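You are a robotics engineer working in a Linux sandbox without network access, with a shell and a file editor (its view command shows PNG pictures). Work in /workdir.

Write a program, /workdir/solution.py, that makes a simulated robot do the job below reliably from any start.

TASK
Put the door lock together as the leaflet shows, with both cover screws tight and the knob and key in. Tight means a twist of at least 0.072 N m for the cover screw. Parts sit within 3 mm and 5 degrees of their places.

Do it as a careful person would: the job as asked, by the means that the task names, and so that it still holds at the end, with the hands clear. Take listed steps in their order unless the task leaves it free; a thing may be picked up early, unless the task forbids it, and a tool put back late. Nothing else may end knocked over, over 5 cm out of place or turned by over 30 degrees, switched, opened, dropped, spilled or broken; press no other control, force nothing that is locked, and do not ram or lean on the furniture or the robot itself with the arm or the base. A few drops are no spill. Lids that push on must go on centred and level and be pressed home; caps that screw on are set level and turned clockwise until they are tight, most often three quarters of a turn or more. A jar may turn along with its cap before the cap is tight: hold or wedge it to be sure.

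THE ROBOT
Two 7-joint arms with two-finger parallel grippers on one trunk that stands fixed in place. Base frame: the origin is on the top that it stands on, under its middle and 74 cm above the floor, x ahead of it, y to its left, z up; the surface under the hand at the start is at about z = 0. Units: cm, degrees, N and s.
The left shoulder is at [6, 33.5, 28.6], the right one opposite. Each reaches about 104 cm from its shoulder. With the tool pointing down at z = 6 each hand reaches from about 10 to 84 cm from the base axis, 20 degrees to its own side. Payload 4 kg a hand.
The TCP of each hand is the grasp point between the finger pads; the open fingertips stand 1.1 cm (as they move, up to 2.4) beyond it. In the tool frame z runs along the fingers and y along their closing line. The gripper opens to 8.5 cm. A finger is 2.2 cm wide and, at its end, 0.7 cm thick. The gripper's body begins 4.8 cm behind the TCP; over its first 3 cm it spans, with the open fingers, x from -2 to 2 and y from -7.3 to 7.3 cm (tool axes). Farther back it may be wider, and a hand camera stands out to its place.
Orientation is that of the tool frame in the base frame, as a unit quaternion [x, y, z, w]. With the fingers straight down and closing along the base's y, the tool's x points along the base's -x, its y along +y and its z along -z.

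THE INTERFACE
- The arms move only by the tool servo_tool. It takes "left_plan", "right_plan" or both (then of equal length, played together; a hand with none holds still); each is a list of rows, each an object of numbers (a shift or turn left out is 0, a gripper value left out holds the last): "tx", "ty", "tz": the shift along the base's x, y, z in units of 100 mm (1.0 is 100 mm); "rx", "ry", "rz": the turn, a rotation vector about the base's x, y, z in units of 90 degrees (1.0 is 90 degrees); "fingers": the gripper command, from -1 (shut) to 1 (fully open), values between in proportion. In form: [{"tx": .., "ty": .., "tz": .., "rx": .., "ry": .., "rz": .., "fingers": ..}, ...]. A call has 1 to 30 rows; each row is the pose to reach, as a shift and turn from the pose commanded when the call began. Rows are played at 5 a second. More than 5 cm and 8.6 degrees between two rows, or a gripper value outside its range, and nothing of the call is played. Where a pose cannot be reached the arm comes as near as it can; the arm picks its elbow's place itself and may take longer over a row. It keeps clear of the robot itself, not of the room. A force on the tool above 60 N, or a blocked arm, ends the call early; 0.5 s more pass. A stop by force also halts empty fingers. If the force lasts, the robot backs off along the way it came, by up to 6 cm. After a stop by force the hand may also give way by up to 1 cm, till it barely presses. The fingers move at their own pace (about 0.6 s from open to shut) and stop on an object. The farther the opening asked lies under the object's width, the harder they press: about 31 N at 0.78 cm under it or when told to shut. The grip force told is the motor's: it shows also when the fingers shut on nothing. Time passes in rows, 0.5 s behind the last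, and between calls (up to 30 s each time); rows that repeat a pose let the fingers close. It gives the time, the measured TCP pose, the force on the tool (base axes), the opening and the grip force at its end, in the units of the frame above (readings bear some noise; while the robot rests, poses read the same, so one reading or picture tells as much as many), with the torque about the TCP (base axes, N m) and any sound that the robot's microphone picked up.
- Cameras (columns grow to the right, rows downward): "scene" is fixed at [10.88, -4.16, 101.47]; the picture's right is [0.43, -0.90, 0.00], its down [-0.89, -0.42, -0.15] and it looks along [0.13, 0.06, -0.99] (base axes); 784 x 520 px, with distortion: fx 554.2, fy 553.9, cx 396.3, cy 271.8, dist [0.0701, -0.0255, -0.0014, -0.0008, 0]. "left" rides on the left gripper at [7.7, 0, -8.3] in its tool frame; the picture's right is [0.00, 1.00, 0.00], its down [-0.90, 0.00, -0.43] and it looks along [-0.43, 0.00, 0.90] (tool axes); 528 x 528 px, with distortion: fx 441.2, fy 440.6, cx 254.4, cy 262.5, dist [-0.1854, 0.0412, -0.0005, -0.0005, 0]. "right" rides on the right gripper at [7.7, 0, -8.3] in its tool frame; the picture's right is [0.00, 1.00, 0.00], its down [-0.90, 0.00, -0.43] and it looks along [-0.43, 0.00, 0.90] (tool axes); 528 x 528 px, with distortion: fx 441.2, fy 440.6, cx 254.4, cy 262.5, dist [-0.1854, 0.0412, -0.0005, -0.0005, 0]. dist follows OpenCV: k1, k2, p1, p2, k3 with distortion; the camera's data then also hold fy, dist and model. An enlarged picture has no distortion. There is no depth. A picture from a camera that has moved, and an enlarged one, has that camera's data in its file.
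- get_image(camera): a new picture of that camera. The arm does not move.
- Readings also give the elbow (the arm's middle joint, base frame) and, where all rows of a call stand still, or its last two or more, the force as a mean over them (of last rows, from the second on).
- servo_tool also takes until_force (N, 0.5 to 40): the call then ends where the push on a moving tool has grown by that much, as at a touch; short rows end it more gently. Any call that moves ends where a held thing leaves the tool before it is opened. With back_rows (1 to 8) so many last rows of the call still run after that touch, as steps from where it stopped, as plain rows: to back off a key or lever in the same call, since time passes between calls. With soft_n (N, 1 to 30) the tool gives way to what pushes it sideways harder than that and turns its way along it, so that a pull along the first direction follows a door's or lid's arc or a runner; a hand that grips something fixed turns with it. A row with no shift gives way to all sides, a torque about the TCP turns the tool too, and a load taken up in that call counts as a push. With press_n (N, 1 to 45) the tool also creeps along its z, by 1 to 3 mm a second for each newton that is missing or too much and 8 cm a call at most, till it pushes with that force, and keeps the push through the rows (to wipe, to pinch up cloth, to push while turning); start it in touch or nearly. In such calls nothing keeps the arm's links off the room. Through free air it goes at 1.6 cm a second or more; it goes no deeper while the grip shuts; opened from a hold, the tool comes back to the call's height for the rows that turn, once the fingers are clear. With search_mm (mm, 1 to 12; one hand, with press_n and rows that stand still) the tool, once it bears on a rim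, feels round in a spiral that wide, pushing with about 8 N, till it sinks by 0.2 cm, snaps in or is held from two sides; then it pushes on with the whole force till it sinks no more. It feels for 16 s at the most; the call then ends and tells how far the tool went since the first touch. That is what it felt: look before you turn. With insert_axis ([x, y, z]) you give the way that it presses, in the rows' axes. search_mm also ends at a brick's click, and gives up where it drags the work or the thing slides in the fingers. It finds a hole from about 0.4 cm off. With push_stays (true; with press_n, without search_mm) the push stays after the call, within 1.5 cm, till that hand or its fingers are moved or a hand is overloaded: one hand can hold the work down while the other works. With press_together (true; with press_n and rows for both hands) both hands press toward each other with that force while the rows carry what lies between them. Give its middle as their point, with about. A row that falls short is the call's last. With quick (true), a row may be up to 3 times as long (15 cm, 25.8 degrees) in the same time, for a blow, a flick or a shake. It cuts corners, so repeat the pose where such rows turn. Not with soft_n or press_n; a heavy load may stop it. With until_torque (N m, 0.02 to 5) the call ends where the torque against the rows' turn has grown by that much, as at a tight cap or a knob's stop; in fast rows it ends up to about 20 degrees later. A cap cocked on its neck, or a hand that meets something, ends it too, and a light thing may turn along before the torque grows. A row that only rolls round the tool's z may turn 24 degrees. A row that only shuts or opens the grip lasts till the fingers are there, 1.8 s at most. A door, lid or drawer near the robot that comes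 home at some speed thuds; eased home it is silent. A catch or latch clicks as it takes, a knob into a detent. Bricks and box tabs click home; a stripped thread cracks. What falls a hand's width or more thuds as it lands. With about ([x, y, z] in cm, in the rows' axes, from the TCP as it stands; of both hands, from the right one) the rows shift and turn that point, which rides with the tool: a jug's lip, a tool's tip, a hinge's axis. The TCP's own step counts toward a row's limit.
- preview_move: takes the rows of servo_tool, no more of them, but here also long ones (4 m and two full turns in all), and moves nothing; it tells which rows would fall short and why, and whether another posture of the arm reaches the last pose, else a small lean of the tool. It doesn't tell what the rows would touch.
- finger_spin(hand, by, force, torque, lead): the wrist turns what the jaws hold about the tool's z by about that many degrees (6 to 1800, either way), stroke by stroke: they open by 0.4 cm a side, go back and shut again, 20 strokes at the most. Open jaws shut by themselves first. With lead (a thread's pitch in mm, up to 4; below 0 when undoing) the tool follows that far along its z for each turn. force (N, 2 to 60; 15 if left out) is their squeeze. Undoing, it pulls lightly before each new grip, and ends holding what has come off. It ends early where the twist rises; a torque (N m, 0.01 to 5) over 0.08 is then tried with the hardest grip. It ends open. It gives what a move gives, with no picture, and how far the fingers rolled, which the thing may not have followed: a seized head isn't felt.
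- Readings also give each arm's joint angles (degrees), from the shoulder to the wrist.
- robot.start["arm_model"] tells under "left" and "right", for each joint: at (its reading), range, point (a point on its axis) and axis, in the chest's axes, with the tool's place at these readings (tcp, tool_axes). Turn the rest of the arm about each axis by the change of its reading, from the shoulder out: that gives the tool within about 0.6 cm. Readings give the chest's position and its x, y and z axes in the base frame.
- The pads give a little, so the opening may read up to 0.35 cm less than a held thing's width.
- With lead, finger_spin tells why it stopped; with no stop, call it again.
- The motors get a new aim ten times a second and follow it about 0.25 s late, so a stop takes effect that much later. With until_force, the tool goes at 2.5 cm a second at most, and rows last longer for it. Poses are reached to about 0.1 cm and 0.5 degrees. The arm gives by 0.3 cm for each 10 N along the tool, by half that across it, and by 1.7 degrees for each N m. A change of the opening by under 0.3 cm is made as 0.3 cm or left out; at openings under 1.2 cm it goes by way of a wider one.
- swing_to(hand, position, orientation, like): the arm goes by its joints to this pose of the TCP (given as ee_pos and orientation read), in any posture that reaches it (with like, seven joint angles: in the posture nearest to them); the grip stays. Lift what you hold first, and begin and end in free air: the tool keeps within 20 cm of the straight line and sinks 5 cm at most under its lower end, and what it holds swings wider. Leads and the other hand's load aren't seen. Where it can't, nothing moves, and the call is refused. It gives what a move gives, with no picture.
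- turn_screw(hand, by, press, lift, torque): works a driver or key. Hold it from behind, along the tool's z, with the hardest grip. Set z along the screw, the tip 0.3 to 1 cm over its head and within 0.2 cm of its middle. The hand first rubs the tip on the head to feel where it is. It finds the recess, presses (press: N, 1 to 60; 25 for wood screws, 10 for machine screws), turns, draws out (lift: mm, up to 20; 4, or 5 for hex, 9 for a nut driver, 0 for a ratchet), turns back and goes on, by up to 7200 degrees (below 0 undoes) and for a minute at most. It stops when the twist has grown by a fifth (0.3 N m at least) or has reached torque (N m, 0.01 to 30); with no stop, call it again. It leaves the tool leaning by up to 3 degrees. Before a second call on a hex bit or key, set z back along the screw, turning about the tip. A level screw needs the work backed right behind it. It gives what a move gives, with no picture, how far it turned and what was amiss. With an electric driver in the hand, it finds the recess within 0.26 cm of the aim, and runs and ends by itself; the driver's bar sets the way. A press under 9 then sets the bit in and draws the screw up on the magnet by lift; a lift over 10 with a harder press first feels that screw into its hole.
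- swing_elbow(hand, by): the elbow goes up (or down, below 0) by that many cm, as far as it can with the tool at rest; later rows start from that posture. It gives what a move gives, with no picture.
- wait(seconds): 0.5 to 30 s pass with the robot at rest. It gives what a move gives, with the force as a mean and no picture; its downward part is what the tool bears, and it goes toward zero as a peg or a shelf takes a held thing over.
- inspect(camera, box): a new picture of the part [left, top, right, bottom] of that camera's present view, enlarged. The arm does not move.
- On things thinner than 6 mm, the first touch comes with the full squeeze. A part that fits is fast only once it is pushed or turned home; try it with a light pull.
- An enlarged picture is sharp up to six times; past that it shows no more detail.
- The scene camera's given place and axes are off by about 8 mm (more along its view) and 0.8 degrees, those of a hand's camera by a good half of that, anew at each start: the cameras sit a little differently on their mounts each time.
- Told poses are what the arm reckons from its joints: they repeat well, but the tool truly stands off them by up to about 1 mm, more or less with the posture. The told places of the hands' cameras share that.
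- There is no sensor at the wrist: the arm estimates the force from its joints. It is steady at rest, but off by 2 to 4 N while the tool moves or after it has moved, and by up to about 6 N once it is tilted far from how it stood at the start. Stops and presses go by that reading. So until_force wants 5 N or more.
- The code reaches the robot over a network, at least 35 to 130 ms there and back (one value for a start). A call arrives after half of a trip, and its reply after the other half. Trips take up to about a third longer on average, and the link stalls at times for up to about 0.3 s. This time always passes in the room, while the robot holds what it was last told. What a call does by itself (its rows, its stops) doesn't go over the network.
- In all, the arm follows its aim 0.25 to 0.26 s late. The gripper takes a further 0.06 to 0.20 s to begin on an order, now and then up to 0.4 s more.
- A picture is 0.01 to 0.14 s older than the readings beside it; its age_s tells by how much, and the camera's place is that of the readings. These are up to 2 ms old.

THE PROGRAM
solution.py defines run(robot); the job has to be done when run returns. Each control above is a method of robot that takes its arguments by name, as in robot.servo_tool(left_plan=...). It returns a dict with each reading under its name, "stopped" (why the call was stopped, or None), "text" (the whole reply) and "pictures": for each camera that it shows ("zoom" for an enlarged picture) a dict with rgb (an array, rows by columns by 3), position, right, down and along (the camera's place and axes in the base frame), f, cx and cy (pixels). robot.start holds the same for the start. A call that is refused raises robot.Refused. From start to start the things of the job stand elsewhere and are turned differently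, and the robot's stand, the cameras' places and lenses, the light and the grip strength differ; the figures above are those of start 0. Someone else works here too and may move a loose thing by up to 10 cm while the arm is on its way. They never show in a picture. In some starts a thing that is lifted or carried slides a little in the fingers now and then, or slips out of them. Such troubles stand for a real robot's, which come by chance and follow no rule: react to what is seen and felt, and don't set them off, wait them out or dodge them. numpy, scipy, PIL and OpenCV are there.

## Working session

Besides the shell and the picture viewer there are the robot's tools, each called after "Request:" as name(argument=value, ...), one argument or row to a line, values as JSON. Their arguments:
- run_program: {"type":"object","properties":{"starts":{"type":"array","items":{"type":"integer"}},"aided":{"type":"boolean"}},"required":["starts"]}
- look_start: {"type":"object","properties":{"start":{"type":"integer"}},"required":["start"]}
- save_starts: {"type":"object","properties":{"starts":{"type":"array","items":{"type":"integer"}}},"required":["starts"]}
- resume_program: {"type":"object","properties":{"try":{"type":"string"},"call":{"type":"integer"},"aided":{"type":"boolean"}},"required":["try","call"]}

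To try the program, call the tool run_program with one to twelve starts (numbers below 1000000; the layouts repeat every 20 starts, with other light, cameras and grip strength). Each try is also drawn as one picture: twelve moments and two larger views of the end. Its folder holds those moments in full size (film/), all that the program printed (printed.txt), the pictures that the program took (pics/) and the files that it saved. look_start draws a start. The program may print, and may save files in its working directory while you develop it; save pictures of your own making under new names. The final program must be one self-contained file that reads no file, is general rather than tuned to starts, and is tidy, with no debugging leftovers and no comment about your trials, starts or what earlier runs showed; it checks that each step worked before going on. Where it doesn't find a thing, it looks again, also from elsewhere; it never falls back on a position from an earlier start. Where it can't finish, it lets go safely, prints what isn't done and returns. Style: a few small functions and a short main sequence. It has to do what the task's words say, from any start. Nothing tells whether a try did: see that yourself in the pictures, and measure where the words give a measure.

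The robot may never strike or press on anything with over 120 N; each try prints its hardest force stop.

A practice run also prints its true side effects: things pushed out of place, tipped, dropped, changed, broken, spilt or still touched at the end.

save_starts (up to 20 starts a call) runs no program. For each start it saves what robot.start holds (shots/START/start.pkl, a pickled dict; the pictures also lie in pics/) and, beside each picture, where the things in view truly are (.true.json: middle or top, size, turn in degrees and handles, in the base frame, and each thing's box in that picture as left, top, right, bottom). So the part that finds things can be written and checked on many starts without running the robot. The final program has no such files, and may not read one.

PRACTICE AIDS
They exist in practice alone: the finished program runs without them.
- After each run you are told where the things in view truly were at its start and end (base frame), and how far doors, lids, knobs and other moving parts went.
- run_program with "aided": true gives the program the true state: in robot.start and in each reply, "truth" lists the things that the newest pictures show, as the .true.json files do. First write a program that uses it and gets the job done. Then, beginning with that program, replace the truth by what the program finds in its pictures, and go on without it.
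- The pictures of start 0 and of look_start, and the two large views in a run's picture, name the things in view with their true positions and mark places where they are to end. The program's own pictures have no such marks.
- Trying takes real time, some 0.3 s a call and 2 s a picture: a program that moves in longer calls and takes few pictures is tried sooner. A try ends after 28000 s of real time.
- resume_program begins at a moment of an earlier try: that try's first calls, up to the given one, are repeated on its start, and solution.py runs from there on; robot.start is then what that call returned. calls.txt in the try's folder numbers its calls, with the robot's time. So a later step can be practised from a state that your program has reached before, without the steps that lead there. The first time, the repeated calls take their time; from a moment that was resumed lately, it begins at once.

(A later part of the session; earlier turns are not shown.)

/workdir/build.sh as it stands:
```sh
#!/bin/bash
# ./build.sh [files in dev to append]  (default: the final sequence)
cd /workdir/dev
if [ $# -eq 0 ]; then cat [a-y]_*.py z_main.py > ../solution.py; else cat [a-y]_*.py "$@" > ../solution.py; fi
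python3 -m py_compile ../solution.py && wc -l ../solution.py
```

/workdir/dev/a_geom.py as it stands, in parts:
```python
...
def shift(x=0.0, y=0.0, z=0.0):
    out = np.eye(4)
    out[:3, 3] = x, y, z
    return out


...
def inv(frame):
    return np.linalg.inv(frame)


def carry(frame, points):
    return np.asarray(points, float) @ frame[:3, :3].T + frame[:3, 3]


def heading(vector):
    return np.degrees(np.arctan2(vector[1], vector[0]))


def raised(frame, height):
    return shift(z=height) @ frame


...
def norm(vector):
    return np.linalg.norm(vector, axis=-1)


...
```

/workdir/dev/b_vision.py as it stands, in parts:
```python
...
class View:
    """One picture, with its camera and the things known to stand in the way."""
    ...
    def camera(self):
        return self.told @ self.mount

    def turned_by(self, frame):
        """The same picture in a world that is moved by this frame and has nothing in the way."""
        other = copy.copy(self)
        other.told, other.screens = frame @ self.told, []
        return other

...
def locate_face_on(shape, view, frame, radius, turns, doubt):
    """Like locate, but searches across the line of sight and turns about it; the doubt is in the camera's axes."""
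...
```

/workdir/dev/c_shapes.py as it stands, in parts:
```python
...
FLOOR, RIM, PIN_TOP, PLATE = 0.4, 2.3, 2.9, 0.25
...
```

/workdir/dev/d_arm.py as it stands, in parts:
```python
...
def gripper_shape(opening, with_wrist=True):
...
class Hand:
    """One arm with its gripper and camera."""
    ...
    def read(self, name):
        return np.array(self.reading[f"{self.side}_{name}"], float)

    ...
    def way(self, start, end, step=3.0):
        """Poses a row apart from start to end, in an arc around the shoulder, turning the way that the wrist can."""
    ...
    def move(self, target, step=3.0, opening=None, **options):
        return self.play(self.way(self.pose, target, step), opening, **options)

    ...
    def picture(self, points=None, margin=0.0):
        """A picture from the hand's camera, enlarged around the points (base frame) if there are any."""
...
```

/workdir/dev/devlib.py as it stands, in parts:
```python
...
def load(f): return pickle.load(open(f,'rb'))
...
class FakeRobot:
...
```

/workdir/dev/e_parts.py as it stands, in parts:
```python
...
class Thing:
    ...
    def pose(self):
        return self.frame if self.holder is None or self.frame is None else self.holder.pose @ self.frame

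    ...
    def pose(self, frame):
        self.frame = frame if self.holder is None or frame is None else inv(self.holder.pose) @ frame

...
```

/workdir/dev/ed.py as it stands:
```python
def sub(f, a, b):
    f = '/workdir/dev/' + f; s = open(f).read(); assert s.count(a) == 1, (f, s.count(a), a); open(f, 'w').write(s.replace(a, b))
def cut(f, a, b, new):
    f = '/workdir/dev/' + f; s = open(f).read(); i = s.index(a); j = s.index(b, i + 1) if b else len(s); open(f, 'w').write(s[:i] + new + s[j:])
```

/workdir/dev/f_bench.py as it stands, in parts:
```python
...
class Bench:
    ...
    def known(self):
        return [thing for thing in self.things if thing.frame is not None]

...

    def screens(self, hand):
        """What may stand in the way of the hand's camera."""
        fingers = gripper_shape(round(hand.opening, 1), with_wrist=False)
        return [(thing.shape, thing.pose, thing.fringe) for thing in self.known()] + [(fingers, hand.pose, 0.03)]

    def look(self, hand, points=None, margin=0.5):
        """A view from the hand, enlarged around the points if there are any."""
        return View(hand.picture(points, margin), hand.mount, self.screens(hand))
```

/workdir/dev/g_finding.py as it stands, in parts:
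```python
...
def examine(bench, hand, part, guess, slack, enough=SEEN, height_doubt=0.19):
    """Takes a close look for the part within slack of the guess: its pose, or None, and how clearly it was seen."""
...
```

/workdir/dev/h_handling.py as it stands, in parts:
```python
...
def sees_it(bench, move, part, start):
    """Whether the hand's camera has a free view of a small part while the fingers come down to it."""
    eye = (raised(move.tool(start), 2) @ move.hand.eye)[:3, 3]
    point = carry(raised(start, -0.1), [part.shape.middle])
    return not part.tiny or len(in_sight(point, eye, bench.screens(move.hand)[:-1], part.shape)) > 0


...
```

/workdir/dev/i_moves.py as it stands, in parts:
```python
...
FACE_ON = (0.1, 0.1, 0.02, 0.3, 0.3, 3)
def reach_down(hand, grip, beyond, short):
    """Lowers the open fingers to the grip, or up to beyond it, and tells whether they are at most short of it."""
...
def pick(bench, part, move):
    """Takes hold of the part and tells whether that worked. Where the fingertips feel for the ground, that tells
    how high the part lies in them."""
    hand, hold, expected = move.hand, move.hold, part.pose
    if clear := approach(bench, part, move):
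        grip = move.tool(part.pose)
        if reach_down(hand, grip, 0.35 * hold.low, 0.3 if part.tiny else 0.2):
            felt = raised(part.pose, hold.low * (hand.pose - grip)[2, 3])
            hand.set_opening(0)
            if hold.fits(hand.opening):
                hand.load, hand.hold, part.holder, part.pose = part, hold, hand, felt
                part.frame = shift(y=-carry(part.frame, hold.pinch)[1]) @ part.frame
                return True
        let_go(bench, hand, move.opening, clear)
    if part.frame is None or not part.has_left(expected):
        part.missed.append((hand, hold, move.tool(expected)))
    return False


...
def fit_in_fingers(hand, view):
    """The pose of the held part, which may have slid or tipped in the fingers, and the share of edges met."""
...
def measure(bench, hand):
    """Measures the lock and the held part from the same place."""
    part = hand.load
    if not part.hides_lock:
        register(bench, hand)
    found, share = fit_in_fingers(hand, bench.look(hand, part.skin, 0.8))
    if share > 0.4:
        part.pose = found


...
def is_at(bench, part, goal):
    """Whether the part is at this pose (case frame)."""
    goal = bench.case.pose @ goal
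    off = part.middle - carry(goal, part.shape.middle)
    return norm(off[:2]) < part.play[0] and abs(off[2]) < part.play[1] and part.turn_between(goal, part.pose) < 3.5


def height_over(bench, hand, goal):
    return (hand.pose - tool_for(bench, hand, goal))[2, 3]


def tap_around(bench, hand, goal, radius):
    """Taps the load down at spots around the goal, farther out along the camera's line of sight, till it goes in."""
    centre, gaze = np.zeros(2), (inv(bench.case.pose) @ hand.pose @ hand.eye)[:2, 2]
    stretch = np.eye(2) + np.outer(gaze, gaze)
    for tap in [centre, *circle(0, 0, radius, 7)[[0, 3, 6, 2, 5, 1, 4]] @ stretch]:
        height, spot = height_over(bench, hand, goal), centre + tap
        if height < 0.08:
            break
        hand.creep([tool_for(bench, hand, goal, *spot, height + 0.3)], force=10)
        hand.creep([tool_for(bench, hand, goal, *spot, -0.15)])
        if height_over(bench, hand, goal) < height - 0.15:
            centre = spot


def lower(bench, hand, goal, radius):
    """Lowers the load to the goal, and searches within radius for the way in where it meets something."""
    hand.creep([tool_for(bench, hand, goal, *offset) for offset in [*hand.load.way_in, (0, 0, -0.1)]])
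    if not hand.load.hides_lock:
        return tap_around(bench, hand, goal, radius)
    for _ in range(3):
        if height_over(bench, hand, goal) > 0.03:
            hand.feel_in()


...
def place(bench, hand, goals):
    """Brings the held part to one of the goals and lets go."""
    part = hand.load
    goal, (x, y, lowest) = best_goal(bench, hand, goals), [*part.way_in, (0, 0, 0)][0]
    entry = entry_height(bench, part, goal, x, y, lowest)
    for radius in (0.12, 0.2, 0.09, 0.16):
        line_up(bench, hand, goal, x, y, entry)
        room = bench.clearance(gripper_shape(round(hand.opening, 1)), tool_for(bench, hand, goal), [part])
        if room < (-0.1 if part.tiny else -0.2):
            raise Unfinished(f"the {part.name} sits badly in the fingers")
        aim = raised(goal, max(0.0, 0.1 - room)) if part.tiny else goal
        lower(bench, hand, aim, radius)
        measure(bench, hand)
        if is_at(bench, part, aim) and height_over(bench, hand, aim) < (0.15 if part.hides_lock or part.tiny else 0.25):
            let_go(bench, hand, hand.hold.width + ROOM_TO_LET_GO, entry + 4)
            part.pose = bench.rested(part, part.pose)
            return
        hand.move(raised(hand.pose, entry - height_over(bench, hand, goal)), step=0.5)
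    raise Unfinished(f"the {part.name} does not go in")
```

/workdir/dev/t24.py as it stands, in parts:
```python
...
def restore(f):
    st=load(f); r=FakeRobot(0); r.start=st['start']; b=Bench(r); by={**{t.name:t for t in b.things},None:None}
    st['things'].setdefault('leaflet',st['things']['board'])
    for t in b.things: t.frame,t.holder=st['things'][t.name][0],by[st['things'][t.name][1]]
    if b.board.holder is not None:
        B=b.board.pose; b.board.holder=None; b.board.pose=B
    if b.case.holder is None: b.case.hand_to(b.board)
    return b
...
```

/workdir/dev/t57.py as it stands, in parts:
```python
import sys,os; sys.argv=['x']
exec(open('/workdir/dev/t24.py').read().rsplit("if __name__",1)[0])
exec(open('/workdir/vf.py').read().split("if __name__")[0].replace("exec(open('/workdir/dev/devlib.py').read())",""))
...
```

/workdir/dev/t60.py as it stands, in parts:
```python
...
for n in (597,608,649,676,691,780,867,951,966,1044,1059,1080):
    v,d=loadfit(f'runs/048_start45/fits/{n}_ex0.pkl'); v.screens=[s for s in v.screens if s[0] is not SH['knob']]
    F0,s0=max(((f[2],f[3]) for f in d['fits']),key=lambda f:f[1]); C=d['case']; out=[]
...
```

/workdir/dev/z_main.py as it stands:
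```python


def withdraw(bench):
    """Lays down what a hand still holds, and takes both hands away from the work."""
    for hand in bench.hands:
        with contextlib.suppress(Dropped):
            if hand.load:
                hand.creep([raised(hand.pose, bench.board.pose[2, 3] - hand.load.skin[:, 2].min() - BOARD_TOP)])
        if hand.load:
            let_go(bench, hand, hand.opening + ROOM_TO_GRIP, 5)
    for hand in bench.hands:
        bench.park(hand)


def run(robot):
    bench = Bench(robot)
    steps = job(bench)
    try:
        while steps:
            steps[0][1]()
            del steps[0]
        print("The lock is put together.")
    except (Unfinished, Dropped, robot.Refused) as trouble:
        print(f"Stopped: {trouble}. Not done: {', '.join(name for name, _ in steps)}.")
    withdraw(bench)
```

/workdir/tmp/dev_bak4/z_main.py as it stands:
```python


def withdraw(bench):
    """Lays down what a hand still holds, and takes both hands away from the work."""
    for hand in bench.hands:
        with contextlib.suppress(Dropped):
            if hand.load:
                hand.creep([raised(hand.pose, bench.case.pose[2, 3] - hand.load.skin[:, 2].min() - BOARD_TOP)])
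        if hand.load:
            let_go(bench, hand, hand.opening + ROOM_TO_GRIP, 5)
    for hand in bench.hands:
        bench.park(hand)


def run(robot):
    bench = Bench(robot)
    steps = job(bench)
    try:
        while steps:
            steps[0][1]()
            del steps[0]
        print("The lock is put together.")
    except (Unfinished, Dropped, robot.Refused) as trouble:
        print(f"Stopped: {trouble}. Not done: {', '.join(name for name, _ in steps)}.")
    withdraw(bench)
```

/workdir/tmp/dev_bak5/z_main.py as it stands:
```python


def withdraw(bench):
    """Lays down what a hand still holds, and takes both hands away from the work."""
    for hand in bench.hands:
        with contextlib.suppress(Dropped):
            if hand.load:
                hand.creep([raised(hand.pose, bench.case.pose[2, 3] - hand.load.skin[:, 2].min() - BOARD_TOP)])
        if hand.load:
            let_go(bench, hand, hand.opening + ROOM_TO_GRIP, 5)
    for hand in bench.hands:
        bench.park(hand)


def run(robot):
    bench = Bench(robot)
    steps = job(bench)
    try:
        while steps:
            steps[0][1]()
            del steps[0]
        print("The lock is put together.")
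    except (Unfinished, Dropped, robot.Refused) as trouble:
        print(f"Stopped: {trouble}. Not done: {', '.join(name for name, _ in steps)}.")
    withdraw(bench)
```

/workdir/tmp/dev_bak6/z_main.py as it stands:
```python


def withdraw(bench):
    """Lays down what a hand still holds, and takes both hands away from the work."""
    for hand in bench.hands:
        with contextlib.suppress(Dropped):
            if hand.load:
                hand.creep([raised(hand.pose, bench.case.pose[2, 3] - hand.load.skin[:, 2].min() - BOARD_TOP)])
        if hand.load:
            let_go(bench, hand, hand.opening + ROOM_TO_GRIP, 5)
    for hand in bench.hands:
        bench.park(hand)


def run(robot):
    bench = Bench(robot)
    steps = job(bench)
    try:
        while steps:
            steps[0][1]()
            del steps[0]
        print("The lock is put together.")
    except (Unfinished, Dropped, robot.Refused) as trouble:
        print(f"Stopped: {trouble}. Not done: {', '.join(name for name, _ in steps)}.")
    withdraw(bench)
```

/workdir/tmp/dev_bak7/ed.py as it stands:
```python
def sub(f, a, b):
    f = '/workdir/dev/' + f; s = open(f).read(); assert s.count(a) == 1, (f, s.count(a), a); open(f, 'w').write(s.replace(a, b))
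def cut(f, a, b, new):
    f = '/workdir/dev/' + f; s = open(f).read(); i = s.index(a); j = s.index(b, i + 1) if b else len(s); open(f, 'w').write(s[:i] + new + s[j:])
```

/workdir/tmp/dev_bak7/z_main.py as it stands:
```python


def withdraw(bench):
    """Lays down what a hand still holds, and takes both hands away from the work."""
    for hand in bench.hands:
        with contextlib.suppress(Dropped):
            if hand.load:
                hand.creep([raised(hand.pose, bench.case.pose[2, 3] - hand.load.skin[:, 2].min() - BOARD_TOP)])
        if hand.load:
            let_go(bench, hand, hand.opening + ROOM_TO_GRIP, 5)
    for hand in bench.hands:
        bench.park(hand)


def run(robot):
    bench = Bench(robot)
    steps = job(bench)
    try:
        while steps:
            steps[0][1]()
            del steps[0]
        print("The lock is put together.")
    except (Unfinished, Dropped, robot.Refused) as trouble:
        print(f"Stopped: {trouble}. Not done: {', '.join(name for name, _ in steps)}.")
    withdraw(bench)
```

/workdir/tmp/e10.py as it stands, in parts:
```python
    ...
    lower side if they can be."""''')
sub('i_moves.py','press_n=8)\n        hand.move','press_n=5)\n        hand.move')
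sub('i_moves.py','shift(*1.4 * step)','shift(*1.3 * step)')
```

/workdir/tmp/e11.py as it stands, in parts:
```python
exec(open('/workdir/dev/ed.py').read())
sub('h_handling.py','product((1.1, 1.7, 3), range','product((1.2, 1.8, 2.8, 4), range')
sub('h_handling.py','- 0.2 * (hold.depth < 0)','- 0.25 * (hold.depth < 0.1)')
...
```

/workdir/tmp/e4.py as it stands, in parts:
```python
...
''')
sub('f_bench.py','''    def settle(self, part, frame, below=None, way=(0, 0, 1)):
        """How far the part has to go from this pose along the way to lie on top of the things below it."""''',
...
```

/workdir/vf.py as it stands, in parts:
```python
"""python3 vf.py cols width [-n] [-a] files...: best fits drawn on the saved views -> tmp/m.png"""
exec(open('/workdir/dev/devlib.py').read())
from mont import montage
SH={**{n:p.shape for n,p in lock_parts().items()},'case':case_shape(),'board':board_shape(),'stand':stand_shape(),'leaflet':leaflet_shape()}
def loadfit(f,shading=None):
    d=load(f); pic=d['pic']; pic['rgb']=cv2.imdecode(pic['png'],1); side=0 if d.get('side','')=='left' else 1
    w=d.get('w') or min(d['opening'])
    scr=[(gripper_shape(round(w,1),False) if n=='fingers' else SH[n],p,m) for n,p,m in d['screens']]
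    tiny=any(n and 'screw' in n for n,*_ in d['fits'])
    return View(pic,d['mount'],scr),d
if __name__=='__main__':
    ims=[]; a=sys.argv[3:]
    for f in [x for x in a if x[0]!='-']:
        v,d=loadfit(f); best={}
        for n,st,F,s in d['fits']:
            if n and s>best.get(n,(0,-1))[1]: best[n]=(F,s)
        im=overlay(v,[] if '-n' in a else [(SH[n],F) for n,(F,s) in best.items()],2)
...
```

```bash
cd /workdir && python3 - <<'E'
exec(open('/workdir/dev/ed.py').read())
sub('i_moves.py','''        if reach_down(hand, grip, 0.35 * hold.low, 0.3 if part.tiny else 0.2):
            felt = raised(part.pose, hold.low * (hand.pose - grip)[2, 3])
''','''        if reach_down(hand, grip, 0.3 * hold.low, 0.3 if part.tiny else 0.2):
            felt = raised(part.pose, max((hand.pose - grip)[2, 3] + 0.04, -0.1) if part.tiny else 0)
''')
sub('i_moves.py','''Where the fingertips feel for the ground, that tells
    how high the part lies in them."""''','''How high a small part lies in the fingers is told
    by where their tips meet the ground."""''')
E
./build.sh; cat > dev/t61.py <<'E'
"""held screw: with and without screens"""
import sys,re,os,glob; A=sys.argv[1:]; sys.argv=['x']
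exec(open('/workdir/vf.py').read().split("if __name__")[0])
def turned(self, frame):
    other = copy.copy(self); other.told, other.screens = frame @ self.told, [(s, frame @ p, m) for s, p, m in self.screens]; return other
old=View.turned_by
for r in A:
    L=[(int(m[1]),m[2]) for l in open(r+'/log.txt') if (m:=re.match(r'\[(\d+)\] +(.*)',l))]
    prev=None
    for n,t in L:
        if t.startswith('PLAN'): part=t[5:12]; prev=None
        if t.startswith('=====') : part=''
        if t.startswith('measure') and part.startswith('screw'):
            v,d=loadfit(f'{r}/fits/{n:03d}_me0.pkl'); U=inv(pose(roll=180)@inv(v.camera))
            F0,s0=max(((U@f[2],f[3]) for f in d['fits']),key=lambda f:f[1]); z=(inv(d['case'])@F0)[2,3]
            if prev is not None and z<2.6:
                g=v.camera@prev; out=[]
                scr=[(SH[nm],p,m) for nm,p,m in [('cover',d['case']@shift(z=RIM),-.08)]]
                fing=(gripper_shape(round(d['w'],1),False),v.told@inv(pose()) ,0.03)
                for k in range(2):
                    View.turned_by=old if k==0 else turned; v.screens=scr
                    F,s=locate_face_on(SH[part],v,g,0.5,range(-9,10,3),FACE_ON)
                    out.append('%.2f d %.2f a %4.1f'%(s,norm(carry(F-g,(0,0,1.1))),np.degrees(norm((F-g)[:3,2]))))
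                print(r[-2:],n,'z %.2f'%z,*out,sep=' | ')
            else: prev=inv(v.camera)@F0
E
python3 dev/t61.py runs/048_start4{1,3,5,7,8} runs/043_start{6,11}
```

```text
1951 ../solution.py
41 | 308 | z 2.02 | 0.53 d 0.03 a  0.9 | 0.74 d 0.03 a  0.8
41 | 336 | z 2.51 | 0.79 d 0.04 a  0.2 | 0.79 d 0.04 a  0.2
41 | 350 | z 2.25 | 0.59 d 0.02 a  0.9 | 0.76 d 0.02 a  0.9
41 | 402 | z 2.17 | 0.63 d 0.01 a  0.6 | 0.86 d 0.01 a  0.6
41 | 462 | z 2.22 | 0.63 d 0.00 a  0.1 | 0.75 d 0.01 a  1.5
41 | 480 | z 2.36 | 0.60 d 0.45 a  2.2 | 0.71 d 0.04 a  2.4
41 | 512 | z 2.46 | 0.75 d 0.00 a  0.2 | 0.75 d 0.00 a  0.2
41 | 540 | z 2.48 | 0.76 d 0.00 a  0.1 | 0.76 d 0.00 a  0.1
41 | 684 | z 1.96 | 0.56 d 0.02 a  1.5 | 0.82 d 0.02 a  0.5
43 | 287 | z 1.91 | 0.52 d 0.07 a  2.9 | 0.71 d 0.01 a  0.2
43 | 338 | z 2.38 | 0.51 d 0.35 a  4.0 | 0.69 d 0.02 a  1.3
43 | 356 | z 2.33 | 0.53 d 0.44 a  2.8 | 0.71 d 0.03 a  0.5
43 | 368 | z 2.37 | 0.61 d 0.43 a  2.5 | 0.72 d 0.01 a  0.2
43 | 380 | z 2.33 | 0.57 d 0.43 a  2.1 | 0.69 d 0.02 a  0.1
43 | 430 | z 2.00 | 0.60 d 0.01 a  0.2 | 0.77 d 0.01 a  0.3
45 | 332 | z 2.41 | 0.55 d 0.44 a  1.9 | 0.68 d 0.02 a  2.3
45 | 348 | z 2.08 | 0.55 d 0.03 a  0.6 | 0.76 d 0.03 a  0.6
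45 | 519 | z 2.11 | 0.51 d 0.28 a  8.0 | 0.74 d 0.05 a  1.1
47 | 349 | z 1.87 | 0.57 d 0.04 a  1.4 | 0.77 d 0.00 a  0.2
47 | 403 | z 1.95 | 0.58 d 0.03 a  1.6 | 0.76 d 0.01 a  0.2
48 | 286 | z 1.80 | 0.51 d 0.00 a  3.2 | 0.72 d 0.14 a  3.6
48 | 345 | z 1.91 | 0.60 d 0.02 a  0.5 | 0.82 d 0.02 a  0.5
t6 | 306 | z 2.37 | 0.55 d 0.01 a  1.2 | 0.76 d 0.01 a  1.2
t6 | 324 | z 1.96 | 0.54 d 0.10 a  3.4 | 0.70 d 0.01 a  0.3
t6 | 340 | z 2.45 | 0.51 d 0.00 a  0.5 | 0.72 d 0.01 a  0.6
t6 | 356 | z 2.01 | 0.57 d 0.01 a  0.8 | 0.73 d 0.01 a  0.8
t6 | 432 | z 1.92 | 0.64 d 0.01 a  0.6 | 0.88 d 0.01 a  0.6
11 | 398 | z 2.01 | 0.52 d 0.04 a  1.5 | 0.73 d 0.02 a  0.1
11 | 467 | z 1.90 | 0.65 d 0.01 a  0.1 | 0.86 d 0.01 a  0.1
```

```bash
cd /workdir && python3 - <<'E'
s=open('dev/t61.py').read()
s=s.replace("    prev=None\n    for n,t","    prev=None; st=load(r+'/state_cover.pkl')['start']; R=FakeRobot(0); R.start=st; TM=Hand(R,'right').told_mount\n    for n,t")
s=s.replace("v.told@inv(pose())","v.told@inv(TM)").replace("View.turned_by=old if k==0 else turned; v.screens=scr","View.turned_by=turned; v.screens=scr+[fing]*k")
s=s.replace("if prev is not None and z<2.6:","if prev is not None and (z<2.6 or n%2):").replace("print(r[-2:],n,'z %.2f'%z,*out,sep=' | ')","RES.append([float(x) for o in out for x in o.split()[::2]])").replace("old=View","RES=[]; old=View")
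s+="\nRES=np.array(RES); print(len(RES),RES.mean(0).round(3),RES.max(0),RES.min(0),np.percentile(RES,90,axis=0))\n"
open('dev/t62.py','w').write(s)
E
python3 dev/t62.py runs/048_start4{1,3,5,7,8} runs/043_start{6,11}
```

```text
56 [0.773 0.021 0.854 0.801 0.032 1.241] [0.9  0.14 4.3  0.93 0.23 5.7 ] [0.68 0.   0.   0.68 0.   0.1 ] [0.855 0.035 2.2   0.865 0.08  2.85 ]
```

```bash
cd /workdir && python3 - <<'E'
exec(open('/workdir/dev/ed.py').read())
sub('b_vision.py','''        """The same picture in a world that is moved by this frame and has nothing in the way."""
        other = copy.copy(self)
        other.told, other.screens = frame @ self.told, []
''','''        """The same picture in a world that is moved by this frame."""
        other = copy.copy(self)
        other.told = frame @ self.told
        other.screens = [(shape, frame @ place, margin) for shape, place, margin in self.screens]
''')
cut('f_bench.py',"    def screens(self","    def look(",'''    def screens(self, hand=None):
        """What may stand in the way of a camera: the things, and the fingers of the hand if one is given."""
        fingers = [(gripper_shape(round(hand.opening, 1), with_wrist=False), hand.pose, 0.03)] if hand else []
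        return [(thing.shape, thing.pose, thing.fringe) for thing in self.known()] + fingers

''')
sub('h_handling.py',"bench.screens(move.hand)[:-1]","bench.screens()")
sub('i_moves.py',"""    found, share = fit_in_fingers(hand, bench.look(hand, part.skin, 0.8))
""","""    view = View(hand.picture(part.skin, 0.8), hand.mount, bench.screens(None if part.tiny else hand))
    found, share = fit_in_fingers(hand, view)
""")
sub('i_moves.py',"        if height < 0.08:\n","        if height < (0.13 if hand.load.tiny else 0.08):\n")
sub('i_moves.py',"""        aim = raised(goal, max(0.0, 0.1 - room)) if part.tiny else goal
        lower(bench, hand, aim, radius)
        measure(bench, hand)
        if is_at(bench, part, aim) and height_over(bench, hand, aim) < (0.15 if part.hides_lock or part.tiny else 0.25):
""","""        lower(bench, hand, goal, radius)
        measure(bench, hand)
        short = 0.15 if part.hides_lock or part.tiny else 0.25
        if is_at(bench, part, goal) and height_over(bench, hand, goal) < short:
""")
E
./build.sh; cat > dev/t63.py <<'E'
import sys,os; sys.argv=['x']
exec(open('/workdir/dev/t24.py').read().rsplit("if __name__",1)[0])
exec(open('/workdir/vf.py').read().split("if __name__")[0].replace("exec(open('/workdir/dev/devlib.py').read())",""))
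b=restore('runs/048_start45/state_tightening.pkl'); p=b.parts['knob']; p.frame=None
SHP={id(s):n for n,s in SH.items()}; MINE={t.name:t.shape for t in b.things}
for n in (597,608,609,633,649,664,676,691,701,712,738,780,785,831,867,889,900,927,951,956,966,991,1002,1003,1044,1059,1080,1190):
    v,d=loadfit(f'runs/048_start45/fits/{n}_ex0.pkl'); b.case.pose=d['case']; b.look=lambda *a:v
    v.screens=[(MINE.get(SHP.get(id(s)),s),q,m) for s,q,m in v.screens]
    g=d['fits'][1][1]; t=time.time()
    F,s=examine(b,b.hands[0],p,g,0.8,0.3)
    print(n,'%.2f'%max(f[3] for f in d['fits']),None if F is None else (carry(inv(b.case.pose)@F,(0,0,6)).round(1),round(heading(F[:,2])),round(heading(F[2])%90)),round(s,2),'%.1fs'%(time.time()-t))
E
python3 dev/t63.py
```

```text
1953 ../solution.py
597 0.56 (array([ 1.1, 18.2,  2.3]), 82, 60) 0.6 1.2s
608 0.55 (array([ 1.2, 18.2,  2.3]), 81, 45) 0.65 1.2s
609 0.69 (array([ 1.2, 18.3,  2.2]), -95, 15) 0.63 1.2s
633 0.53 (array([ 1.1, 18.2,  2.3]), 81, 60) 0.7 1.3s
649 0.56 (array([ 0.6, 18.1,  2.4]), 81, 60) 0.59 1.6s
664 0.52 (array([ 1.1, 18.2,  2.3]), 84, 75) 0.52 1.2s
676 0.64 (array([ 1.2, 18.3,  2.3]), 80, 60) 0.74 0.4s
691 0.62 (array([ 1.2, 18.1,  2.2]), 81, 60) 0.72 1.2s
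701 0.49 (array([ 1.2, 18.2,  2.3]), 81, 60) 0.72 0.5s
712 0.54 (array([ 1.1, 18.2,  2.3]), 82, 60) 0.58 1.2s
738 0.54 (array([ 0.6, 18.2,  2.4]), 81, 60) 0.57 1.5s
780 0.60 (array([ 1.2, 18.2,  2.3]), 81, 60) 0.68 1.3s
785 0.53 (array([ 1.1, 18.2,  2.3]), 81, 30) 0.58 1.2s
831 0.60 (array([ 1.1, 18.2,  2.2]), 81, 60) 0.69 1.2s
867 0.68 (array([ 0.6, 18.1,  2.4]), 81, 60) 0.76 0.5s
889 0.49 (array([ 3.1, 21.6,  2.3]), -49, 60) 0.68 1.3s
900 0.57 (array([ 3. , 21.6,  2.3]), -51, 45) 0.57 1.4s
927 0.59 (array([ 2.5, 21.6,  2.4]), -48, 75) 0.61 1.5s
951 0.55 (array([ 3. , 21.6,  2.3]), -48, 75) 0.55 1.3s
956 0.48 (array([ 3.1, 21.6,  2.3]), -50, 60) 0.7 1.2s
966 0.68 (array([ 3. , 21.6,  2.3]), -50, 60) 0.75 0.5s
991 0.52 (array([10.9, 21. ,  2.2]), -90, 0) 0.47 1.4s
1002 0.51 (array([10.9, 21.1,  2.3]), -93, 60) 0.71 1.3s
1003 0.48 (array([21.1,  5.5,  1.2]), -91, 90) 0.39 1.3s
1044 0.57 (array([10.3, 21.2,  2.4]), -93, 60) 0.59 1.3s
1059 0.57 (array([10.3, 21.2,  2.4]), -93, 60) 0.59 1.3s
1080 0.55 (array([11. , 21.1,  2.3]), -92, 75) 0.58 1.3s
1190 0.57 (array([ 23.1, -17.6,   1.4]), -148, 60) 0.39 1.0s
```

```bash
cd /workdir && ls && wc -l dev/*.py && cat build.sh
```

```text
__pycache__
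build.sh
call.txt
dev
drops.txt
last.txt
mont.py
part.txt
pics
pk.py
rect.py
resume.txt
runs
seed.txt
shots
sm.py
solution.py
start0
tmp
vf.py
   208 dev/a_geom.py
   248 dev/b_vision.py
   191 dev/c_shapes.py
    17 dev/cal1.py
    31 dev/cal2.py
   191 dev/d_arm.py
   102 dev/debug.py
    89 dev/devlib.py
    28 dev/dimfit.py
    50 dev/dims.py
   173 dev/e_parts.py
     4 dev/ed.py
    23 dev/exp1.py
    19 dev/exp10.py
    12 dev/exp11.py
    31 dev/exp12.py
    17 dev/exp13.py
    26 dev/exp14.py
    13 dev/exp15.py
     8 dev/exp16.py
    12 dev/exp17.py
    22 dev/exp2.py
    38 dev/exp3.py
    18 dev/exp4.py
    27 dev/exp5.py
    15 dev/exp6.py
    20 dev/exp7.py
    21 dev/exp8.py
    18 dev/exp9.py
   121 dev/f_bench.py
    11 dev/fb.py
    30 dev/fit1.py
    22 dev/fit2.py
    29 dev/fit3.py
    13 dev/fit4.py
   264 dev/g_finding.py
   150 dev/h_handling.py
   199 dev/i_moves.py
   183 dev/j_steps.py
    15 dev/k1.py
    42 dev/lib0.py
    17 dev/ov1.py
    10 dev/t1.py
    25 dev/t10.py
    25 dev/t11.py
     6 dev/t12.py
    17 dev/t13.py
    16 dev/t14.py
    18 dev/t15.py
    10 dev/t16.py
     8 dev/t17.py
    20 dev/t18.py
     9 dev/t19.py
    25 dev/t2.py
     9 dev/t20.py
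    29 dev/t21.py
    29 dev/t22.py
    13 dev/t23.py
    18 dev/t24.py
    10 dev/t25.py
    15 dev/t26.py
     7 dev/t27.py
     4 dev/t28.py
     4 dev/t29.py
    34 dev/t3.py
     6 dev/t30.py
    15 dev/t31.py
     8 dev/t32.py
    31 dev/t33.py
    16 dev/t34.py
    19 dev/t35.py
    29 dev/t36.py
    44 dev/t37.py
    18 dev/t38.py
    36 dev/t39.py
    16 dev/t4.py
    20 dev/t40.py
    22 dev/t41.py
    36 dev/t42.py
    23 dev/t43.py
     6 dev/t44.py
    12 dev/t45.py
    19 dev/t46.py
    13 dev/t47.py
    19 dev/t48.py
     5 dev/t49.py
    49 dev/t5.py
    11 dev/t50.py
    11 dev/t51.py
    28 dev/t52.py
    22 dev/t53.py
    15 dev/t54.py
    20 dev/t55.py
    15 dev/t56.py
    13 dev/t57.py
    29 dev/t58.py
     9 dev/t59.py
    12 dev/t6.py
    19 dev/t60.py
    25 dev/t61.py
    27 dev/t62.py
    11 dev/t63.py
    12 dev/t7.py
    28 dev/t8.py
    16 dev/t9.py
    25 dev/z_main.py
  3939 total
#!/bin/bash
# ./build.sh [files in dev to append]  (default: the final sequence)
cd /workdir/dev
if [ $# -eq 0 ]; then cat [a-y]_*.py z_main.py > ../solution.py; else cat [a-y]_*.py "$@" > ../solution.py; fi
python3 -m py_compile ../solution.py && wc -l ../solution.py
```

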